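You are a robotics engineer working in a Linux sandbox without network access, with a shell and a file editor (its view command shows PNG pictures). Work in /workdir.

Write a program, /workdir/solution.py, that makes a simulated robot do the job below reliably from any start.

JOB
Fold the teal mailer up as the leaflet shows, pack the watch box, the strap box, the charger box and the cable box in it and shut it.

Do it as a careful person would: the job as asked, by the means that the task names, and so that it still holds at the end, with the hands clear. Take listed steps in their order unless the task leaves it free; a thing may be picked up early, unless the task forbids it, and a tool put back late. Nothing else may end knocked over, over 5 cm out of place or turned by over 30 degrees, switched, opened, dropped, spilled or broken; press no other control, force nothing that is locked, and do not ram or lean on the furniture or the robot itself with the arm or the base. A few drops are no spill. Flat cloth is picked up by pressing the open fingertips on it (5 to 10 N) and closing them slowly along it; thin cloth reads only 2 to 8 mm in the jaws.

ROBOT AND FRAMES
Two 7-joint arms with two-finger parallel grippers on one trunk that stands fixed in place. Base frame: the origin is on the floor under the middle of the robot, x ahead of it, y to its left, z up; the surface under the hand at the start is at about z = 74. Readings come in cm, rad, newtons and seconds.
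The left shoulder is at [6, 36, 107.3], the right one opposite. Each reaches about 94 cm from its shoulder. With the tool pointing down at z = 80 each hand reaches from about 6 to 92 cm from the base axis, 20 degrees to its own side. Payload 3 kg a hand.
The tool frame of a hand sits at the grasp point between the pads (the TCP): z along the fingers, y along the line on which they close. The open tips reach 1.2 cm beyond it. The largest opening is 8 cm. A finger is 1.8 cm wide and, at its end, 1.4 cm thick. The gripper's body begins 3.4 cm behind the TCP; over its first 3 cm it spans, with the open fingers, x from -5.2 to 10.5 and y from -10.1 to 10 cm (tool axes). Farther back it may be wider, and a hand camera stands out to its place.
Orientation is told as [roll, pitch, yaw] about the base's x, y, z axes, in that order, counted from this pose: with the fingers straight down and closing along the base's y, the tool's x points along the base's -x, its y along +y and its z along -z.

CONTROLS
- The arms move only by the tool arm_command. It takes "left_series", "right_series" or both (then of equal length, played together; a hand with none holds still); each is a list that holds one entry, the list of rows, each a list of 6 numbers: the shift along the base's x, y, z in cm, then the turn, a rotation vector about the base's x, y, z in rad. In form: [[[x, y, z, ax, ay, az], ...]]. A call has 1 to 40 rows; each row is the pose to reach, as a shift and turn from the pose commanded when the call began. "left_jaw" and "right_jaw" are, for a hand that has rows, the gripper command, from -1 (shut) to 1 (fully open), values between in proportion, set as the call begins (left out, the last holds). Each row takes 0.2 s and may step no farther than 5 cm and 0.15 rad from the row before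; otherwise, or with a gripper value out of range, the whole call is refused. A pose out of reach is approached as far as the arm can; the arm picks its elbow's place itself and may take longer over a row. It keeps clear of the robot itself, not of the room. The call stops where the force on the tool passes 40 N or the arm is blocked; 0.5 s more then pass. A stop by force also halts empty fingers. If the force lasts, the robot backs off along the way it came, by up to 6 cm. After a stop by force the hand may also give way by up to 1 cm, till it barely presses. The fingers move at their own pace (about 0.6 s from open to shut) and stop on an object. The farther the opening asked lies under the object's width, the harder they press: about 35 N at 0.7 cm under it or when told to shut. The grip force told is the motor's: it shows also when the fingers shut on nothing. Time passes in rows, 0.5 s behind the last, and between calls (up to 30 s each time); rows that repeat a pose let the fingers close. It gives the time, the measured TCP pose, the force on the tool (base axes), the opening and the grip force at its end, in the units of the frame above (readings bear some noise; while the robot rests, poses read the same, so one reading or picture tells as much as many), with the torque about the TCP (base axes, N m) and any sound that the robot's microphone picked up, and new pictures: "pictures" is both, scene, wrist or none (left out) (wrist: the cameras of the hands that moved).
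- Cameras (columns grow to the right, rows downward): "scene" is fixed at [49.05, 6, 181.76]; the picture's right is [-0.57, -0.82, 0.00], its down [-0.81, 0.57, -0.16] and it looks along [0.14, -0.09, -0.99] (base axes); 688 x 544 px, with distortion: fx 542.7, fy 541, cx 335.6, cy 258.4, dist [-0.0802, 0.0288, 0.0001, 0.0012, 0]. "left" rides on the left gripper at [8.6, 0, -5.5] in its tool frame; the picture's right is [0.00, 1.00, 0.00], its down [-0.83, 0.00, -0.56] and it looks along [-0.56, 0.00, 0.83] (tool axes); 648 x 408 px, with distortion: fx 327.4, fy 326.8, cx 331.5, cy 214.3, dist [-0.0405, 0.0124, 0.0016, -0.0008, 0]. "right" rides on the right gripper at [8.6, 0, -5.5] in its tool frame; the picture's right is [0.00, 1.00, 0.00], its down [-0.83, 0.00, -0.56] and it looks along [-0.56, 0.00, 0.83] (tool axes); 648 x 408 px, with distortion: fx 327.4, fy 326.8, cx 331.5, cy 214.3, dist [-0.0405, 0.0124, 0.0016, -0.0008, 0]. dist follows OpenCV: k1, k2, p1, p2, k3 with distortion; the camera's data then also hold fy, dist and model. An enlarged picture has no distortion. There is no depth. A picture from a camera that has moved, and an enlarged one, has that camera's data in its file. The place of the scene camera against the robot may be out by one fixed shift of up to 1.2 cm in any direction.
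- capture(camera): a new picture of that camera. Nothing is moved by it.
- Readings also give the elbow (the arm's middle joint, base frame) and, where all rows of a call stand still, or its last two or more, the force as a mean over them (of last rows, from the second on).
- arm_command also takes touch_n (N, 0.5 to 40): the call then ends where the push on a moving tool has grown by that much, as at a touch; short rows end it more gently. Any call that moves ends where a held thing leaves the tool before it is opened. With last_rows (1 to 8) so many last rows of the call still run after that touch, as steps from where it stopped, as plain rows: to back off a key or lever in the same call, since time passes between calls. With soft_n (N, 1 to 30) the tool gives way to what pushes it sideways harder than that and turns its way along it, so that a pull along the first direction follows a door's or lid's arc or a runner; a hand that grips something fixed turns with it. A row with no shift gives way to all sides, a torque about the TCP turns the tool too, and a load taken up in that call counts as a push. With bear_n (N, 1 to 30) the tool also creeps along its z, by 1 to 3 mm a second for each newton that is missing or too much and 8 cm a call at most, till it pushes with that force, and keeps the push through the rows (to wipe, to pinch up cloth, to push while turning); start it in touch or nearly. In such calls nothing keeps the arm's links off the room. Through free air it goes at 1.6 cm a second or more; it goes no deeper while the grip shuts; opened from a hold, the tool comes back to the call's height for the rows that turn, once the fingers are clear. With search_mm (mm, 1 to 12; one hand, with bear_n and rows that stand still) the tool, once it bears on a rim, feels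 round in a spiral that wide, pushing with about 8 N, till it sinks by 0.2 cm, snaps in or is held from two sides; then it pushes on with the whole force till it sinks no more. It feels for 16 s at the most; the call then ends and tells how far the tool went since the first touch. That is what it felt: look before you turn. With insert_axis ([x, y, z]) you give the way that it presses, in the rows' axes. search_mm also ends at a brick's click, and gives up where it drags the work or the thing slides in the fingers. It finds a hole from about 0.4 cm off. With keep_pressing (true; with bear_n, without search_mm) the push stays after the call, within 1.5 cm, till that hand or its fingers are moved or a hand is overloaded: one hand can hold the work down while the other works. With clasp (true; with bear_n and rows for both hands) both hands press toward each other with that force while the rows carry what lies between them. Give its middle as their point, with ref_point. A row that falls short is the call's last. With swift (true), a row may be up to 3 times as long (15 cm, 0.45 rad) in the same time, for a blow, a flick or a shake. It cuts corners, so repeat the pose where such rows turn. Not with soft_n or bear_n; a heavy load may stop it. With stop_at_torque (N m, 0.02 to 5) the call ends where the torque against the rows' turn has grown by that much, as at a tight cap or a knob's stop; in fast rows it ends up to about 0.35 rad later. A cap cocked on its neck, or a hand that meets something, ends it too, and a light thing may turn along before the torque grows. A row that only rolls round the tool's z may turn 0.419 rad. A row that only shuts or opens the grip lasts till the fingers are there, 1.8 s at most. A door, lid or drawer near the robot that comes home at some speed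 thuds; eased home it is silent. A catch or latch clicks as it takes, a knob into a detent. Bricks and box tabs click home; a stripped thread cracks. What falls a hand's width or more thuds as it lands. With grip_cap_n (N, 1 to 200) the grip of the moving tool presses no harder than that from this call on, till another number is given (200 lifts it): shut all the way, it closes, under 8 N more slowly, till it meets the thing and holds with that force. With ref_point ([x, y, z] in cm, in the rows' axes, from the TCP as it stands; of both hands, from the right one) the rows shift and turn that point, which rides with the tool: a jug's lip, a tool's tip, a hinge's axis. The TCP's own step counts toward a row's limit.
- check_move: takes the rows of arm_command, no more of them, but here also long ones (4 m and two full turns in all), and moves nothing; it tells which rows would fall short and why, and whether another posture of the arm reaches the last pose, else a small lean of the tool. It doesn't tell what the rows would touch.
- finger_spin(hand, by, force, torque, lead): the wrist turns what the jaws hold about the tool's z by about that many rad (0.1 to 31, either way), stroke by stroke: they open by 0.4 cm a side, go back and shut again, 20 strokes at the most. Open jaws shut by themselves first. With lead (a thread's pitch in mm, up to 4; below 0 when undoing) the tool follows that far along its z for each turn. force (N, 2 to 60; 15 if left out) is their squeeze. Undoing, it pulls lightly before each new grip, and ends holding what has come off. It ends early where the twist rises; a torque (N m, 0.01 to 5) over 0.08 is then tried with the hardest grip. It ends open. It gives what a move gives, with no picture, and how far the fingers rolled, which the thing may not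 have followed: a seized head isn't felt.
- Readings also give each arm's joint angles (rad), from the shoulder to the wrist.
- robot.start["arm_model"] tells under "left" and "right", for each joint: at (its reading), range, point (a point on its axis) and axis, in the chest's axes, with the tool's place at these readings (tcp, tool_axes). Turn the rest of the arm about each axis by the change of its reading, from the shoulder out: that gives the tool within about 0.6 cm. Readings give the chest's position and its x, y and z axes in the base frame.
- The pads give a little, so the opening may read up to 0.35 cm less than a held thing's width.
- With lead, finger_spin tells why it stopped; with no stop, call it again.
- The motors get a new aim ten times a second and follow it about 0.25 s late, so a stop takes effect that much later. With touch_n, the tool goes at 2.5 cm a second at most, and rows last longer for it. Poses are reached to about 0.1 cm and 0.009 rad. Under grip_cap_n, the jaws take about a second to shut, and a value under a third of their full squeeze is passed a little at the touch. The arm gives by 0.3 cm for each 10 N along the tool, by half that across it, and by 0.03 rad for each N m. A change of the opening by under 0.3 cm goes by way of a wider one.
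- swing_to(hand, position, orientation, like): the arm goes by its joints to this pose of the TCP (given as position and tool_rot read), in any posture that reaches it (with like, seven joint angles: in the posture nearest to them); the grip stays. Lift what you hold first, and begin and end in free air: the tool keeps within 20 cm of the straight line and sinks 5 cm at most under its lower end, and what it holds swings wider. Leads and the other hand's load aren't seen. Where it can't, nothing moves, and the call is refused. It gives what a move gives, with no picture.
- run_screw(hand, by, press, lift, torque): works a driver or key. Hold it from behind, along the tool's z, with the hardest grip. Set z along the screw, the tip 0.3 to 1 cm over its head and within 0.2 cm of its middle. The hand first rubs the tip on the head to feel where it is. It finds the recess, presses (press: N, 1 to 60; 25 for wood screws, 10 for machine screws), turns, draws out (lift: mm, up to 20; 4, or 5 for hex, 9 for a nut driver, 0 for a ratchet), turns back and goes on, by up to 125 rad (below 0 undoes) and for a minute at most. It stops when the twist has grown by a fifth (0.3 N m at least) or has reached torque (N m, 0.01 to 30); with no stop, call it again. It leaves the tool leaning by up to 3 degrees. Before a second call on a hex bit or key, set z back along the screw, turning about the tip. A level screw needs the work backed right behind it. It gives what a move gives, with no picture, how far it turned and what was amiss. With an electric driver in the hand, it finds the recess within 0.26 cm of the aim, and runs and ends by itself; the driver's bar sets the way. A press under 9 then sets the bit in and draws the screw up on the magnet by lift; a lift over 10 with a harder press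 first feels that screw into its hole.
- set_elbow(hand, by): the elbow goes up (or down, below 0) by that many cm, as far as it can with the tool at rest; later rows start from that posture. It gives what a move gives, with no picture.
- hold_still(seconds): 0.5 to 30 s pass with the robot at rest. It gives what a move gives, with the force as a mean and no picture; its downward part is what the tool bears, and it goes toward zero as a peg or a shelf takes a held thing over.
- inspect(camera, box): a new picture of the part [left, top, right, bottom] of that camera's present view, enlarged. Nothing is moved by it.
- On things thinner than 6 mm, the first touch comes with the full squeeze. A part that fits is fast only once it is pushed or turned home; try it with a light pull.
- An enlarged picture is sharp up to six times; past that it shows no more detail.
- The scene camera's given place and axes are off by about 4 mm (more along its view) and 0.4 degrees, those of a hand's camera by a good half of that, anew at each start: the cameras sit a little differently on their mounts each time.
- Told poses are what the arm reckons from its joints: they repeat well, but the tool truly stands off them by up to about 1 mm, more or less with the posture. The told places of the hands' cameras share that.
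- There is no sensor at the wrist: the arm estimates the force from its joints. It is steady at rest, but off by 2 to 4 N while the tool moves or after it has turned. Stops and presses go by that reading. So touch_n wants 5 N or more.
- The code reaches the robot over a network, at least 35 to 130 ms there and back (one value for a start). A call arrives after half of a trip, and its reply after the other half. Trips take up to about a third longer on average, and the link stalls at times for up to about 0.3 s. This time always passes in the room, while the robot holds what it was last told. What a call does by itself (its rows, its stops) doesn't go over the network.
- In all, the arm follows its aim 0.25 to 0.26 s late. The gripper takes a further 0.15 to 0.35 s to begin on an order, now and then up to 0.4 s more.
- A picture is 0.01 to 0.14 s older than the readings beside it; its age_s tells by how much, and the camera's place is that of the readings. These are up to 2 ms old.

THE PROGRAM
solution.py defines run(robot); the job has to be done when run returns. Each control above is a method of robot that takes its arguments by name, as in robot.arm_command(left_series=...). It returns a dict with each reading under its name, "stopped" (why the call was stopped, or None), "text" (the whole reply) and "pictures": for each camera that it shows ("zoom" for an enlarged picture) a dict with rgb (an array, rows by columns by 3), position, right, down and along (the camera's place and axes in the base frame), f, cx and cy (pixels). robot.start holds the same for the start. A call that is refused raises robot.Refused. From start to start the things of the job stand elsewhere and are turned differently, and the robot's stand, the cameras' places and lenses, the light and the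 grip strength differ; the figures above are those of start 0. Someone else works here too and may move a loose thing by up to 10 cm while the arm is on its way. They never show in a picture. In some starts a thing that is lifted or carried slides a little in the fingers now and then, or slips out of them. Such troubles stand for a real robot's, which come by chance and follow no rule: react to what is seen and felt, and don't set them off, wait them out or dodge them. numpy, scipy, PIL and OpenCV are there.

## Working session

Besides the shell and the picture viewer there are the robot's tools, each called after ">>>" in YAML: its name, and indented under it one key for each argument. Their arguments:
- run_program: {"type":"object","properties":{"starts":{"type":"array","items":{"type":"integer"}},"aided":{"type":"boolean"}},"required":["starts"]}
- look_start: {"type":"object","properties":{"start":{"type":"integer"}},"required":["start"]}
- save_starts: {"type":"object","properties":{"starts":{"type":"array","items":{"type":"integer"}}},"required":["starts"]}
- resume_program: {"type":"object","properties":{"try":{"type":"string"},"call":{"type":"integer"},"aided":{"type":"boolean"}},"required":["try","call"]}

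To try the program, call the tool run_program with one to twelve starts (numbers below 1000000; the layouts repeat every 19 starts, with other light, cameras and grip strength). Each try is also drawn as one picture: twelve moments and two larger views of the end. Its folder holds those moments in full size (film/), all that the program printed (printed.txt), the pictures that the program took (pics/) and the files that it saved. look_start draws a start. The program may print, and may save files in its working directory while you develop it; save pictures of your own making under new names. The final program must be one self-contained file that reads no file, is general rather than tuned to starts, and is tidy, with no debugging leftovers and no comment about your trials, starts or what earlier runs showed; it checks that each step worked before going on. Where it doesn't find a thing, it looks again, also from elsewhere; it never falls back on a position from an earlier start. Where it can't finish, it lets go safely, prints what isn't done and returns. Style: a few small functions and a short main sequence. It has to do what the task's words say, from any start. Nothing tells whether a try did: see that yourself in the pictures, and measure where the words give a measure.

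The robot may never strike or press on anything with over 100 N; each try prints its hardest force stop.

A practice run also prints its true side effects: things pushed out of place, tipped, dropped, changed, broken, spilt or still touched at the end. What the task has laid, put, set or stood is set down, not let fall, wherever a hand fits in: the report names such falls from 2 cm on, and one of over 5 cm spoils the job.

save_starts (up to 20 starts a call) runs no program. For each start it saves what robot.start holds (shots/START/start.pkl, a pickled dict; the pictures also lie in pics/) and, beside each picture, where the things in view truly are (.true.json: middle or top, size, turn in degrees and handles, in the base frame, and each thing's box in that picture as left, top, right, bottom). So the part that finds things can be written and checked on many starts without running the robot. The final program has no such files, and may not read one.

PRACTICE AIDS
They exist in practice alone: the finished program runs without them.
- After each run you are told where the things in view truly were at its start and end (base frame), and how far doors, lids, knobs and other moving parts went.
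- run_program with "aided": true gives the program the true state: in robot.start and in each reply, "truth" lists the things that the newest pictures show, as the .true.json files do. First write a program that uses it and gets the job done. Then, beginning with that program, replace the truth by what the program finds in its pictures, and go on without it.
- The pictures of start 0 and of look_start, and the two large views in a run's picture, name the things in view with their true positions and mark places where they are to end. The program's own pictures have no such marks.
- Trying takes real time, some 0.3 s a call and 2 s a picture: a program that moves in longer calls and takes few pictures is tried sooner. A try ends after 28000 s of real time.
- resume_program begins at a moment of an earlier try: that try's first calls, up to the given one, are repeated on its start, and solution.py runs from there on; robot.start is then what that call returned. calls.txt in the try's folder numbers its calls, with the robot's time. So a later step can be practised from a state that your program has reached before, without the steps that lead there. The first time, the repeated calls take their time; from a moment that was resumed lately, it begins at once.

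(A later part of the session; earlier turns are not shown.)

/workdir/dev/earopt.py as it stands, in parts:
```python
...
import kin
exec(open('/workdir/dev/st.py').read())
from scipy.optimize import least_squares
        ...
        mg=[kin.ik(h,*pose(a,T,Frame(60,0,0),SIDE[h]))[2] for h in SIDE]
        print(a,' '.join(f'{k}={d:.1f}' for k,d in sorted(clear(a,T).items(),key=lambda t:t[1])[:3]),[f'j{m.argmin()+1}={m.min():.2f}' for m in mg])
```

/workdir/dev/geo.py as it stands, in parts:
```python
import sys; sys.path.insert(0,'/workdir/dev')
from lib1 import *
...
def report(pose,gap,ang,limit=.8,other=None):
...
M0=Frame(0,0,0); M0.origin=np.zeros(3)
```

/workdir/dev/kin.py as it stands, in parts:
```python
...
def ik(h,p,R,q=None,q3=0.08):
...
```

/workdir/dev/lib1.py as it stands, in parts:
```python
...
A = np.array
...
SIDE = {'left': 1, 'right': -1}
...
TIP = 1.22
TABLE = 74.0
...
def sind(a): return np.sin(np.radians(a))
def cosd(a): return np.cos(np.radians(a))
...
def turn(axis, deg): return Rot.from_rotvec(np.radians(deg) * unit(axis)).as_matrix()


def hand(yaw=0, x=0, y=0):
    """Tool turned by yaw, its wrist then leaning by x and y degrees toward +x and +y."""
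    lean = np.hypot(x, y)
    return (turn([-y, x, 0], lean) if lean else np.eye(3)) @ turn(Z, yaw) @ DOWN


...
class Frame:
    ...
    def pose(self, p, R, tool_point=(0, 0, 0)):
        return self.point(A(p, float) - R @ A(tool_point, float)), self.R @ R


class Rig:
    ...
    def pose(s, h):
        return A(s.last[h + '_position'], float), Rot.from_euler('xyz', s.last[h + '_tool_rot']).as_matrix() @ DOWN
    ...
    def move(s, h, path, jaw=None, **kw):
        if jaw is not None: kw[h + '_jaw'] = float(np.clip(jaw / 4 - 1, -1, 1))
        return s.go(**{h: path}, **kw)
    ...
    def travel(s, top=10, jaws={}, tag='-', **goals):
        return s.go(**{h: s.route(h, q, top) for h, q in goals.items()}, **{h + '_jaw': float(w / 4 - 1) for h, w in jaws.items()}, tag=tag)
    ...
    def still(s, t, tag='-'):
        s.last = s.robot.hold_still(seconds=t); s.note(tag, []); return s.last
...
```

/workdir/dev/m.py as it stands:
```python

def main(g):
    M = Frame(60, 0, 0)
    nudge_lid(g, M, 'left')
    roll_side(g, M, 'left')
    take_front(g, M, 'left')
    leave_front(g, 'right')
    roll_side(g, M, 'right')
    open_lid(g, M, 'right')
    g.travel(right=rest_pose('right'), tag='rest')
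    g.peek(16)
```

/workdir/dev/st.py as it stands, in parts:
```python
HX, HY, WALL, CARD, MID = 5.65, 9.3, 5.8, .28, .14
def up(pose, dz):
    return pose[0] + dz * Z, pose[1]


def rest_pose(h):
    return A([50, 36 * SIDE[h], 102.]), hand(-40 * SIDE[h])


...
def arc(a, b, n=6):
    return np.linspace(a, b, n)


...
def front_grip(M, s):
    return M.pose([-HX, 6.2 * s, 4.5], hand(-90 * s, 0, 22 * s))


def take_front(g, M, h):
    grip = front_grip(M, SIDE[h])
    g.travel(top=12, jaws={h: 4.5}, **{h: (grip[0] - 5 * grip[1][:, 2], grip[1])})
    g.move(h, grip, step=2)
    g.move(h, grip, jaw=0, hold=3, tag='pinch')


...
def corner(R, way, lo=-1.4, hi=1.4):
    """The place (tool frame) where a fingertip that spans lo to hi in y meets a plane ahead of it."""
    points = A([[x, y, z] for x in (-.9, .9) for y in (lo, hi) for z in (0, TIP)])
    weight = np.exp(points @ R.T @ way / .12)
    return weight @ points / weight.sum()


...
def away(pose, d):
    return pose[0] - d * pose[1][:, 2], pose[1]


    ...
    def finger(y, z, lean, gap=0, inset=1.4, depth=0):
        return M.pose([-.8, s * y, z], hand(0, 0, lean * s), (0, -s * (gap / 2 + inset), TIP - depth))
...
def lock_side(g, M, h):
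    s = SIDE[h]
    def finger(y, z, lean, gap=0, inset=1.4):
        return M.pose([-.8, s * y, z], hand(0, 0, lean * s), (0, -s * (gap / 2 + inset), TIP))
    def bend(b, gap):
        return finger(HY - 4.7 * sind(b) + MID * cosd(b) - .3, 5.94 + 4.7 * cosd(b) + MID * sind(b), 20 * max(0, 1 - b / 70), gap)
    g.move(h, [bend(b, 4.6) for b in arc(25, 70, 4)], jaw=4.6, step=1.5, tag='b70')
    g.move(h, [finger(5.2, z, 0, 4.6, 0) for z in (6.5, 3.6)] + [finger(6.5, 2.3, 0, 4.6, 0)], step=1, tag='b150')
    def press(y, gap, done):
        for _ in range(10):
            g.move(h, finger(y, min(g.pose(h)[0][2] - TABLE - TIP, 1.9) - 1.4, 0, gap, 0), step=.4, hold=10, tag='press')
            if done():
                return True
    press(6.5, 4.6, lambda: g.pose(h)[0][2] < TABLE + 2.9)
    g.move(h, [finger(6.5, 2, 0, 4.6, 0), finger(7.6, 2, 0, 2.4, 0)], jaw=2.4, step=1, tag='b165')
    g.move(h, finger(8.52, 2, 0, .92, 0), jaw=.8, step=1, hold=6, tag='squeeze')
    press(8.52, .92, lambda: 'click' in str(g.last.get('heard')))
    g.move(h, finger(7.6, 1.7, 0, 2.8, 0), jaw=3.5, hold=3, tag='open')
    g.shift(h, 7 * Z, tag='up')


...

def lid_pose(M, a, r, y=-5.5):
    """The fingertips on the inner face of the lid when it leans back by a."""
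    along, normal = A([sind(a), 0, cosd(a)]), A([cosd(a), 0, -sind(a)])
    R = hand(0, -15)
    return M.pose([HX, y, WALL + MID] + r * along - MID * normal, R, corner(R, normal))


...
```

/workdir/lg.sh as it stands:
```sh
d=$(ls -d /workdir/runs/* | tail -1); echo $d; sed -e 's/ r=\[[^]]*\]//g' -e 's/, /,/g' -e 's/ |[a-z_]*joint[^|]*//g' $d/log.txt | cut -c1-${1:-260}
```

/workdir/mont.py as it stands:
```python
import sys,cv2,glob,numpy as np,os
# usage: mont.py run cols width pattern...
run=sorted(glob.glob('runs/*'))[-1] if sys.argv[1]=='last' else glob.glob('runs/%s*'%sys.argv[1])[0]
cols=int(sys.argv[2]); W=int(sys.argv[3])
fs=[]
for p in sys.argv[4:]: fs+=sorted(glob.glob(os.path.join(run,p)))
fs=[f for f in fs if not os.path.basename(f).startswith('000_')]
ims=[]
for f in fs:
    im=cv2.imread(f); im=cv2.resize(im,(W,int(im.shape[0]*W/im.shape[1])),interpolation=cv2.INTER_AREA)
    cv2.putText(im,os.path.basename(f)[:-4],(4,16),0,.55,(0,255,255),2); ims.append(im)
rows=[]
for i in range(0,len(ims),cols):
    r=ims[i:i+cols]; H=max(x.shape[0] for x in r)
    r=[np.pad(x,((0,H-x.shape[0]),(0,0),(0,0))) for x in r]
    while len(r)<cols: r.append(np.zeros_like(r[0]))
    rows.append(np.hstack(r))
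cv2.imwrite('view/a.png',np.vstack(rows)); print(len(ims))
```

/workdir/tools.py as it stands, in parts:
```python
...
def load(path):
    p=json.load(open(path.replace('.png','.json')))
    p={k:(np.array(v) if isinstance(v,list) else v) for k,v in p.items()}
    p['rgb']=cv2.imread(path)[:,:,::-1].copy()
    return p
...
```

>>> resume_program:
  try: "045_start13"
  call: 81
  aided: true

```text
start 13: the program ran to its end; ended at 341 s after 52 calls; force stops 0; side effects: post box front is still touched; picture: runs/046_start13/film.png
truly, at the start (base frame, cm): teal mailer middle [60.5, -2.0, 74.1], turned -90.0 degrees; watch box middle [64.2, 32.9, 74.9], turned 147.0 degrees; teal mailer inside top [60.9, -2.0, 74.3], turned -90.0 degrees; strap box middle [76.7, 32.1, 74.8], turned 120.0 degrees; charger box middle [56.8, -39.5, 74.9], turned 136.0 degrees; cable box middle [77.9, -34.1, 74.8], turned -60.0 degrees; teal mailer left front ear middle [52.1, 9.5, 74.1], turned to -0.0 degrees (shut 90.0, open 0.0); teal mailer left inner wall middle [60.5, 16.7, 74.1], turned to 0.0 degrees (shut 90.0, open 0.0); teal mailer left wall top middle [60.5, 13.5, 74.1], turned to 0.0 degrees (shut 90.0, open 0.0); teal mailer left outer wall middle [60.5, 10.3, 74.1], turned to -0.0 degrees (shut 90.0, open 0.0); teal mailer right inner wall middle [60.5, -20.6, 74.1], turned to 0.0 degrees (shut 90.0, open 0.0); teal mailer right wall top middle [60.5, -17.5, 74.1], turned to 0.0 degrees (shut 90.0, open 0.0); teal mailer right front ear middle [52.1, -13.5, 74.1], turned to -0.0 degrees (shut 90.0, open 0.0); teal mailer right outer wall middle [60.5, -14.2, 74.1], turned to -0.0 degrees (shut 90.0, open 0.0); teal mailer front wall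 middle [52.0, -2.0, 74.1], turned to 0.0 degrees (shut 90.0, open 0.0); teal mailer left back ear middle [68.9, 9.5, 74.1], turned to 0.0 degrees (shut 90.0, open 0.0)
truly, at the end (base frame, cm): teal mailer middle [60.1, 0.0, 74.2], turned -90.0 degrees; watch box middle [64.2, 32.9, 74.9], turned 147.0 degrees; teal mailer inside top [60.5, 0.0, 74.3], turned -90.0 degrees; strap box middle [76.7, 32.1, 74.8], turned 120.0 degrees; charger box middle [56.8, -39.5, 74.9], turned 136.0 degrees; cable box middle [77.9, -34.1, 74.8], turned -60.0 degrees; teal mailer left front ear middle [56.9, 9.0, 76.9], turned to 89.5 degrees (shut 90.0, open 0.0); teal mailer front wall middle [54.4, 0.0, 77.0], turned to 89.3 degrees (shut 90.0, open 0.0); teal mailer left inner wall middle [60.1, 8.6, 77.2], turned to 99.4 degrees (shut 90.0, open 0.0); teal mailer left wall top middle [60.1, 9.0, 80.0], turned to 79.7 degrees (shut 90.0, open 0.0); teal mailer left outer wall middle [60.1, 9.3, 77.1], turned to 89.6 degrees (shut 90.0, open 0.0); teal mailer left back ear middle [63.6, 9.0, 77.2], turned to 89.5 degrees (shut 90.0, open 0.0); teal mailer back wall middle [66.1, 0.0, 77.1], turned to 83.3 degrees (shut 90.0, open 0.0); teal mailer right front ear middle [56.9, -9.0, 77.0], turned to 89.5 degrees (shut 90.0, open 0.0); teal mailer right inner wall middle [60.1, -8.7, 77.2], turned to 96.5 degrees (shut 90.0, open 0.0); teal mailer right wall top middle [60.1, -9.0, 80.0], turned to 82.8 degrees (shut 90.0, open 0.0)
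truly, parts that move: teal mailer left front ear turns from 90 (shut) to 0 (open) degrees: -0 at the start, -0.8 to 146.2 on the way, 89.5 at the end; teal mailer left inner wall turns from 90 (shut) to 0 (open) degrees: 0 at the start, 0 to 110.8 on the way, 99.4 at the end; teal mailer left wall top turns from 90 (shut) to 0 (open) degrees: 0 at the start, -0.4 to 79.9 on the way, 79.7 at the end; teal mailer left outer wall turns from 90 (shut) to 0 (open) degrees: -0 at the start, -0.3 to 90.5 on the way, 89.6 at the end; teal mailer right inner wall turns from 90 (shut) to 0 (open) degrees: 0 at the start, 0 to 107.7 on the way, 96.5 at the end; teal mailer right wall top turns from 90 (shut) to 0 (open) degrees: 0 at the start, -0.1 to 90.4 on the way, 82.8 at the end; teal mailer right front ear turns from 90 (shut) to 0 (open) degrees: -0 at the start, -0.8 to 146.1 on the way, 89.5 at the end; teal mailer right outer wall turns from 90 (shut) to 0 (open) degrees: -0 at the start, -0 to 90.5 on the way, 89.5 at the end
```

```bash
cd /workdir; sh lg.sh | cut -c1-210; python3 mont.py last 1 688 'pics/*zoom.png'
```

```text
/workdir/runs/046_start13
#2 nudged t=230.6 L p=[6.11,11.46,13.65] F=[0,1,3] || LlidW=4 RfE=85 f=90 LbE=74 lid=4 b=92 LfE=85 M=59.9,0.1,0
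#3 off t=232.0 L p=[9.32,11.45,13.59] F=[-1,1,3] || LlidW=2 lid=1 b=85 M=60.0,0.0,0
#5 tipped t=237.1 R p=[-5.68,-6.97,5.98] F=[0,0,-1] w=0.26 || f=87 Rout=6 Rtop=2 b=81 Rin=2 M=60.0,-0.1,0 tilt11
#6 edge t=238.5 L p=[0.01,20.98,3.14] F=[0,4,3] || M=60.0,-0.2,0 tilt11
#7 25 t=240.1 L p=[-0.05,19.9,6.72] F=[1,2,3] || Lin=5 Ltop=6 Lout=10 M=60.0,-0.2,0 tilt11
#8 48 t=241.5 L p=[-0.1,17.11,7.32] F=[0,2,2] R p=[-5.7,-6.23,4.45] F=[0,-2,1] w=0.26 || Lin=9 Ltop=10 f=90 Lout=41 Rout=1 M=60.1,0.0,0
#9 70 t=244.9 L p=[-1.24,14.39,10.59] F=[-1,2,1] || Lin=6 Ltop=6 Lout=67 LfE=88 LbE=82 b=76 M=60.1,-0.1,-1
#10 90 t=246.3 L p=[-0.9,10.83,11.27] F=[-1,0,0] || Lout=87 LfE=89 LbE=89 M=60.1,0.0,0
#11 b70 t=248.0 L p=[-0.88,8.41,9.0] F=[1,3,4] w=4.58 || Ltop=58 Lin=13 Lout=90 LbE=96 M=60.1,0.0,0
#12 b150 t=250.0 L p=[-0.96,8.42,3.81] F=[-1,-2,5] w=4.64 || Lin=94 Ltop=52 LbE=92 M=60.1,0.1,0
#13 press t=253.6 L p=[-0.82,8.34,3.04] F=[-7,0,29] w=4.64 || Lin=97 b=78 M=60.0,0.1,0
#14 press t=256.5 L p=[-0.9,8.35,2.99] F=[-8,0,30] w=4.64 || Lin=91 Ltop=59 M=60.1,0.1,0
#15 press t=259.3 L p=[-0.86,8.38,2.95] F=[-7,0,29] w=4.64 || Lout=88 Lin=87 Ltop=64 LbE=89 b=80 M=60.1,0.1,0
#16 press t=262.1 L p=[-0.86,8.31,2.9] F=[-6,0,30] w=4.64 || Lin=81 Ltop=69 M=60.1,0.1,0
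#17 press t=264.9 L p=[-0.85,8.34,2.85] F=[-6,0,28] w=4.64 || Lin=76 Ltop=75 b=81 M=60.1,0.1,0
#18 b165 t=266.1 L p=[-0.81,8.59,3.18] F=[-1,-2,1] w=2.44 || Lin=93 Ltop=71 M=60.0,0.1,0
#19 squeeze t=268.1 L p=[-0.79,9.06,3.21] F=[0,1,1] w=0.93 || Lout=90 Lin=111 Ltop=69 M=60.0,0.0,0
#20 press t=271.5 L p=[-0.64,8.96,2.76] F=[-2,4,22] w=0.93 |heard: click,click || Lin=101 Ltop=80 b=83 M=60.0,0.0,0
#21 open t=273.1 L p=[-0.85,8.91,2.91] F=[0,0,0] w=3.54 || M=60.0,0.1,0
#22 up t=274.9 L p=[-0.9,9.03,9.94] F=[0,0,-1] w=3.54 || M=60.0,0.0,0
#25 pinch t=282.9 L p=[-5.64,6.11,4.54] F=[2,0,3] w=0.26 || M=60.0,0.1,0
#27 free t=285.7 R p=[-5.54,-8.45,10.07] F=[0,-1,0] w=2.96 || M=59.9,0.0,0
#29 tipped t=291.0 L p=[-5.63,6.86,5.97] F=[-1,0,2] w=0.26 || M=59.9,0.3,0 tilt11
#30 edge t=292.4 R p=[-0.04,-20.98,3.12] F=[1,-5,0] || M=60.0,0.3,0 tilt11
#31 25 t=294.0 R p=[-0.02,-19.93,6.74] F=[0,-2,-2] || Rin=4 Rtop=5 Rout=10 M=60.0,0.3,0 tilt11
#32 48 t=295.4 L p=[-5.66,6.22,4.53] F=[-2,0,10] w=0.26 R p=[0.02,-17.18,7.43] F=[1,-4,0] || Rin=10 Rtop=10 Rout=40 M=60.0,0.0,0 tilt1
#33 70 t=298.9 R p=[-1.14,-14.38,10.6] F=[0,-1,2] || Rin=6 Rtop=6 Rout=67 RfE=88 M=60.1,0.1,1
#34 90 t=300.3 R p=[-0.89,-10.9,11.28] F=[1,-2,2] || Rout=87 M=60.1,0.1,0
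#35 b70 t=301.9 R p=[-0.89,-8.46,8.91] F=[1,-2,3] w=4.55 || Rtop=59 Rin=13 Rout=90 RfE=90 M=60.1,0.1,0
#36 b150 t=303.9 R p=[-0.9,-8.87,3.55] F=[0,2,4] w=4.58 || Rin=64 Rtop=88 M=60.1,0.1,0
#37 press t=307.6 R p=[-0.84,-8.81,2.68] F=[-4,-2,21] w=4.58 || Rtop=90 M=60.1,0.1,0
#38 b165 t=308.8 R p=[-0.84,-8.67,3.2] F=[1,3,-1] w=2.41 || Rin=77 Rout=89 Rtop=87 M=60.0,-0.1,0
#39 squeeze t=310.8 R p=[-0.76,-9.04,3.33] F=[1,-2,3] w=0.9 || Rin=108 Rtop=72 M=60.0,0.0,0
#40 press t=314.2 R p=[-0.8,-8.98,3.1] F=[-7,-7,32] w=0.93 |heard: click,click || Rout=90 Rin=100 Rtop=80 M=60.1,0.0,0
#41 open t=315.9 R p=[-0.9,-8.98,2.93] F=[1,0,1] w=3.51 || Rin=96 Rtop=83 M=60.1,0.0,0
#42 up t=317.5 R p=[-0.94,-8.99,10.0] F=[2,0,1] w=3.51 || M=60.1,0.0,0
#44 lid20 t=321.9 R p=[9.17,-5.48,20.61] F=[-2,-1,2] || lid=-10 M=60.1,0.0,0
#45 lid50 t=323.9 R p=[12.82,-5.53,14.26] F=[0,0,6] || lid=-40 M=60.1,0.0,0
#46 lid80 t=325.8 R p=[14.43,-5.5,9.01] F=[-3,-1,4] || lid=-72 M=60.2,0.0,0
#47 lid105 t=327.2 R p=[14.71,-5.46,5.24] F=[0,2,4] || lid=-99 M=60.2,0.0,0
#48 held t=333.9 || M=60.2,0.0,0
#49 back t=337.1 R p=[9.19,-5.48,25.53] F=[0,0,1] || M=60.1,0.0,0
#50 rest t=340.6 R p=[-10.11,-36.03,28.03] F=[2,-1,0] || M=60.1,0.0,0
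1
```

View /workdir/view/a.png

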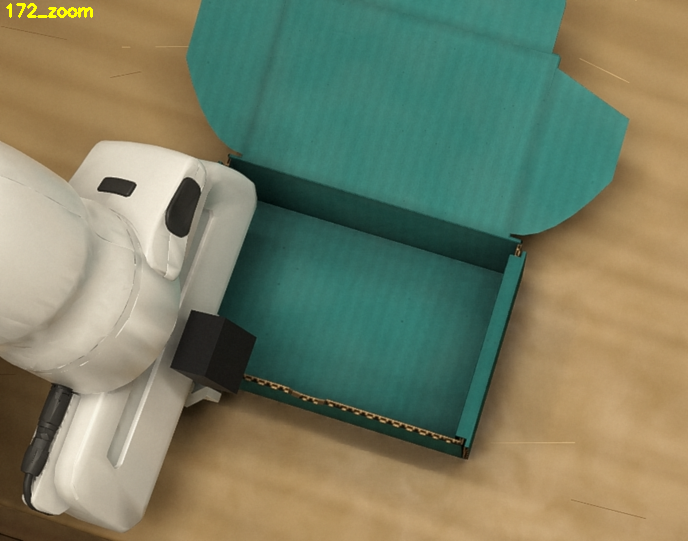

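```bash
cd /workdir
cp dev/st.py dev/st_046.py; tail -4 runs/046*/calls.txt; python3 - <<'E'
import json
d=json.load(open('/workdir/shots/13/pics/000_scene.true.json'))
print([k for k in d] if isinstance(d,dict) else 0)
for k in d:
    if k!='things': print(k,str(d[k])[:900])
E
```

```text
130 337.1 s arm_command
131 340.6 s arm_command
132 340.7 s capture
133 340.8 s inspect
['time_s', 'things']
time_s 0.0
```

```bash
cd /workdir
cat >> dev/st.py <<'E'


def wing_pose(M, s, a, gap=6.5):
    """The front finger that has turned the lid's wing by a; the rear finger stays behind the lid."""
    along, normal = A([-sind(a), s * cosd(a), 0]), A([-cosd(a), -s * sind(a), 0])
    R = hand(-90 * s, 0, 72 * s)
    return M.pose(A([HX + .3, 8.2 * s, 11.3]) + 3.9 * along - MID * normal, R, corner(R, normal, -s * gap / 2, -s * (gap / 2 + 1.4)))


def fold_wing(g, M, h):
    s = SIDE[h]
    start = wing_pose(M, s, -30)
    g.travel(top=24, jaws={h: 6.5}, **{h: away(start, 6)})
    g.move(h, start, step=2, tag='at wing')
    for a0, a1 in ((-10, 40), (55, 90), (105, 135)):
        g.move(h, [wing_pose(M, s, a) for a in arc(a0, a1, 4)], step=1.5, tag=f'W{a1}')
    g.move(h, M.pose([HX, 5.3 * s, 11.3], start[1], (0, 0, TIP)) if 0 else M.pose([HX, 5.3 * s, 11.3], hand(-90 * s, 0, 72 * s), (0, 0, TIP)), jaw=1.05, step=1.5, hold=4, tag='squeezed')
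    g.still(5, 'held')
    g.move(h, [wing_pose(M, s, a) for a in arc(135, 80, 4)] + [away(wing_pose(M, s, 80), 7)], jaw=6.5, step=1.5, tag='back')


def flap_pose(M, s, a, tilt):
    """The grip on the flap, tilted forward, while the lid leans back by a."""
    T = turn(Y, -tilt)
    return M.pose(A([HX + .3 + 10.9 * sind(a), 4.3 * s, WALL + MID + 10.9 * cosd(a)]) + 2.5 * T[:, 2], T @ hand(-90 * s, 0, 10 * s))


def open_lid(g, M, h):
    s = SIDE[h]
    g.travel(top=27, jaws={h: 6}, **{h: away(flap_pose(M, s, 0, 0), 5)})
    g.move(h, flap_pose(M, s, 0, 0), step=2)
    g.move(h, g.cmd[h], jaw=0, hold=4, tag='pinch')
    for a0, a1 in ((5, 20), (30, 50), (60, 80), (90, 104)):
        g.move(h, [flap_pose(M, s, a, np.interp(a, [0, 15, 104], [0, 12, 0])) for a in arc(a0, a1, 3)], step=1.5, tag=f'lid{a1}')
    g.still(6, 'held')
    g.move(h, [flap_pose(M, s, a, 0) for a in arc(95, 60, 4)], step=1.5, tag='back')
    g.move(h, g.cmd[h], jaw=6, hold=3)
    g.move(h, away(g.cmd[h], 6), tag='free')


def centre_grip(M, s):
    return M.pose([-HX, 2.6 * s, 4.5], hand(-90 * s, 0, 10 * s))


PLACES = {'strap': (-1.35, 0, 3.1, 90, 6), 'charger': (2.75, 3, 3, 0, 0), 'cable': (2.75, -3, 3, 0, 0), 'watch': (.8, 0, 4.3, 90, 10)}


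def pack(g, M, name, x, y, yaw, width, height):
    h = 'left' if y > 0 else 'right'
    s = SIDE[h]
    px, py, pz, turned, lean = PLACES[name]
    yaw = (yaw + 90 + turned * s) % 180 - 90 - turned * s
    grip = A([x, y, TABLE + height - 1.05 + TIP]), hand(yaw)
    g.travel(top=24, jaws={h: min(8, width + 3)}, **{h: up(grip, 3)})
    g.move(h, grip, step=1.5)
    g.move(h, grip, jaw=0, hold=5, tag='grip')
    g.move(h, up(grip, 4), hold=5, tag='lifted')
    goal = M.pose([px, py, pz], hand(-turned * s, -lean))
    g.travel(top=24, **{h: up(goal, 6)})
    g.move(h, goal, step=1.2, tag='down')
    g.move(h, goal, jaw=width + .6, hold=4, tag='released')
    g.move(h, up(goal, 8), step=2, tag='up')
    g.travel(top=24, **{h: rest_pose(h)})
E
python3 - <<'E'
s=open('/workdir/dev/st.py').read()
s=s.replace("M.pose([HX, 5.3 * s, 11.3], start[1], (0, 0, TIP)) if 0 else ","")
a=s.index('def lid_pose'); b=s.index('def wing_pose'); s=s[:a]+s[b:]
s=s.replace("""def take_front(g, M, h):
    grip = front_grip(M, SIDE[h])""","""def take_front(g, M, h, grip=None):
    grip = grip or front_grip(M, SIDE[h])""")
s=s.replace("    g.move(h, finger(7.6, 1.7, 0, 2.8, 0), jaw=3.5, hold=3, tag='open')\n","    g.move(h, finger(7.6, 1.7, 0, 2.8, 0), jaw=3.5, hold=3, tag='open')\n    press(7.6, 2.8, lambda: g.pose(h)[0][2] < TABLE + 2.72)\n")
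open('/workdir/dev/st.py','w').write(s)
E
cat > /tmp/t.py <<'E'
import sys; sys.path.insert(0,'/workdir/dev')
from geo import *
import kin
exec(open('/workdir/dev/st.py').read())
B=dict(f=90,b=87,**{n+k:90 for n in 'LR' for k in('fE','bE','out','top','in')})
def mg(h,p):
    q,e,m,_=kin.ik(h,*Frame(60,0,0).pose(*p)); return f'j{m.argmin()+1}={m.min():.2f}'+(' FAR' if e>.1 else '')
for a in (-30,0,45,90,135):
    p=wing_pose(M0,1,a); print('W',a,report(p,6.5,dict(B,LW=a,RW=95),.9,other=(centre_grip(M0,-1),.28)),mg('left',p),mg('right',wing_pose(M0,-1,a)))
p=M0.pose([HX,5.3,11.3],hand(-90,0,72),(0,0,TIP)); print('sq',report(p,1.2,dict(B,LW=163,RW=95),.9,other=(centre_grip(M0,-1),.28)))
print('centre',report(centre_grip(M0,-1),4.5,dict(B,LW=163,RW=98),1.2))
for a in (0,15,50,104):
    t=np.interp(a,[0,15,104],[0,12,0]); p=flap_pose(M0,1,a,t); print('F',a,report(p,.28,dict(B,LW=98,RW=98,lid=3-a,tuck=a+t),.9,other=(centre_grip(M0,-1),.28)),mg('left',p))
for n,w in (('strap',2.8),('charger',4.6),('cable',4.6),('watch',4.8)):
    px,py,pz,tu,le=PLACES[n]; print(n,report(M0.pose([px,py,pz],hand(-tu,-le)),w+.6,dict(B,LW=98,RW=98,lid=-58,tuck=60),.7))
E
python3 /tmp/t.py
```

```text
W -30 tip-/LW=-0.4 knk-/LW=0.1 hands tip-/slab=12.2 j2=0.85 j2=0.85
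W 0 tip-/LW=-0.3 knk-/LW=0.3 hands tip-/slab=13.0 j2=0.89 j2=0.89
W 45 tip-/LW=-0.1 hands tip-/small=11.7 j2=0.95 j2=0.95
W 90 tip-/LW=0.0 hands tip-/small=8.4 j2=0.98 j2=0.98
W 135 tip-/LW=0.2 hands tip-/small=6.7 j2=0.96 j2=0.96
sq slab/lid=0.7 tip+/lid=-0.2 knk+/lid=0.9 slab/LW=0.7 tip+/LW=0.2 knk+/LW=0.9 tip-/LW=0.1 hands tip-/slab=6.8
centre slab/RW=1.0
F 0 slab/tuck=0.3 tip+/tuck=-0.0 tip-/tuck=0.0 hands slab/wrist=2.7 j2=1.22
F 15 slab/tuck=0.3 tip+/tuck=-0.0 tip-/tuck=0.0 hands slab/wrist=2.4 j6=1.12
F 50 slab/tuck=0.3 tip+/tuck=-0.0 tip-/tuck=0.0 hands slab/wrist=4.0 j2=0.99
F 104 tip-/lid=0.6 slab/tuck=0.3 tip+/tuck=-0.0 tip-/tuck=0.0 slab/LW=0.4 hands slab/slab=4.7 j2=0.68
strap slab/f=-0.0 knk-/f=-0.2 slab/lid=0.1
charger small/lid=0.3 slab/LbE=0.6 slab/Lout=0.3 slab/Ltop=0.3 knk+/Ltop=0.6 slab/Lin=0.3 knk+/Lin=0.6
cable small/lid=0.3 slab/RbE=0.6 slab/Rout=0.3 slab/Rtop=0.3 knk-/Rtop=0.6 slab/Rin=0.3 knk-/Rin=0.6
watch slab/f=0.5 tip+/b=0.7 knk+/b=0.5 knk+/lid=0.5
```

```bash
cd /workdir; ls; cat mk.sh; wc -l dev/*.py
```

```text
__pycache__
dev
lg.sh
mk.sh
mont.py
pics
runs
shots
solution.py
start0
tools.py
view
cd /workdir; cat dev/lib1.py dev/st.py dev/m.py > solution.py; python3 -m py_compile solution.py
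   34 dev/e1.py
    9 dev/e2.py
   35 dev/earopt.py
   53 dev/geo.py
   17 dev/handpic.py
   34 dev/kin.py
   17 dev/lay.py
   93 dev/lib0.py
  167 dev/lib1.py
   11 dev/m.py
  301 dev/st.py
  252 dev/st_046.py
 1023 total
```

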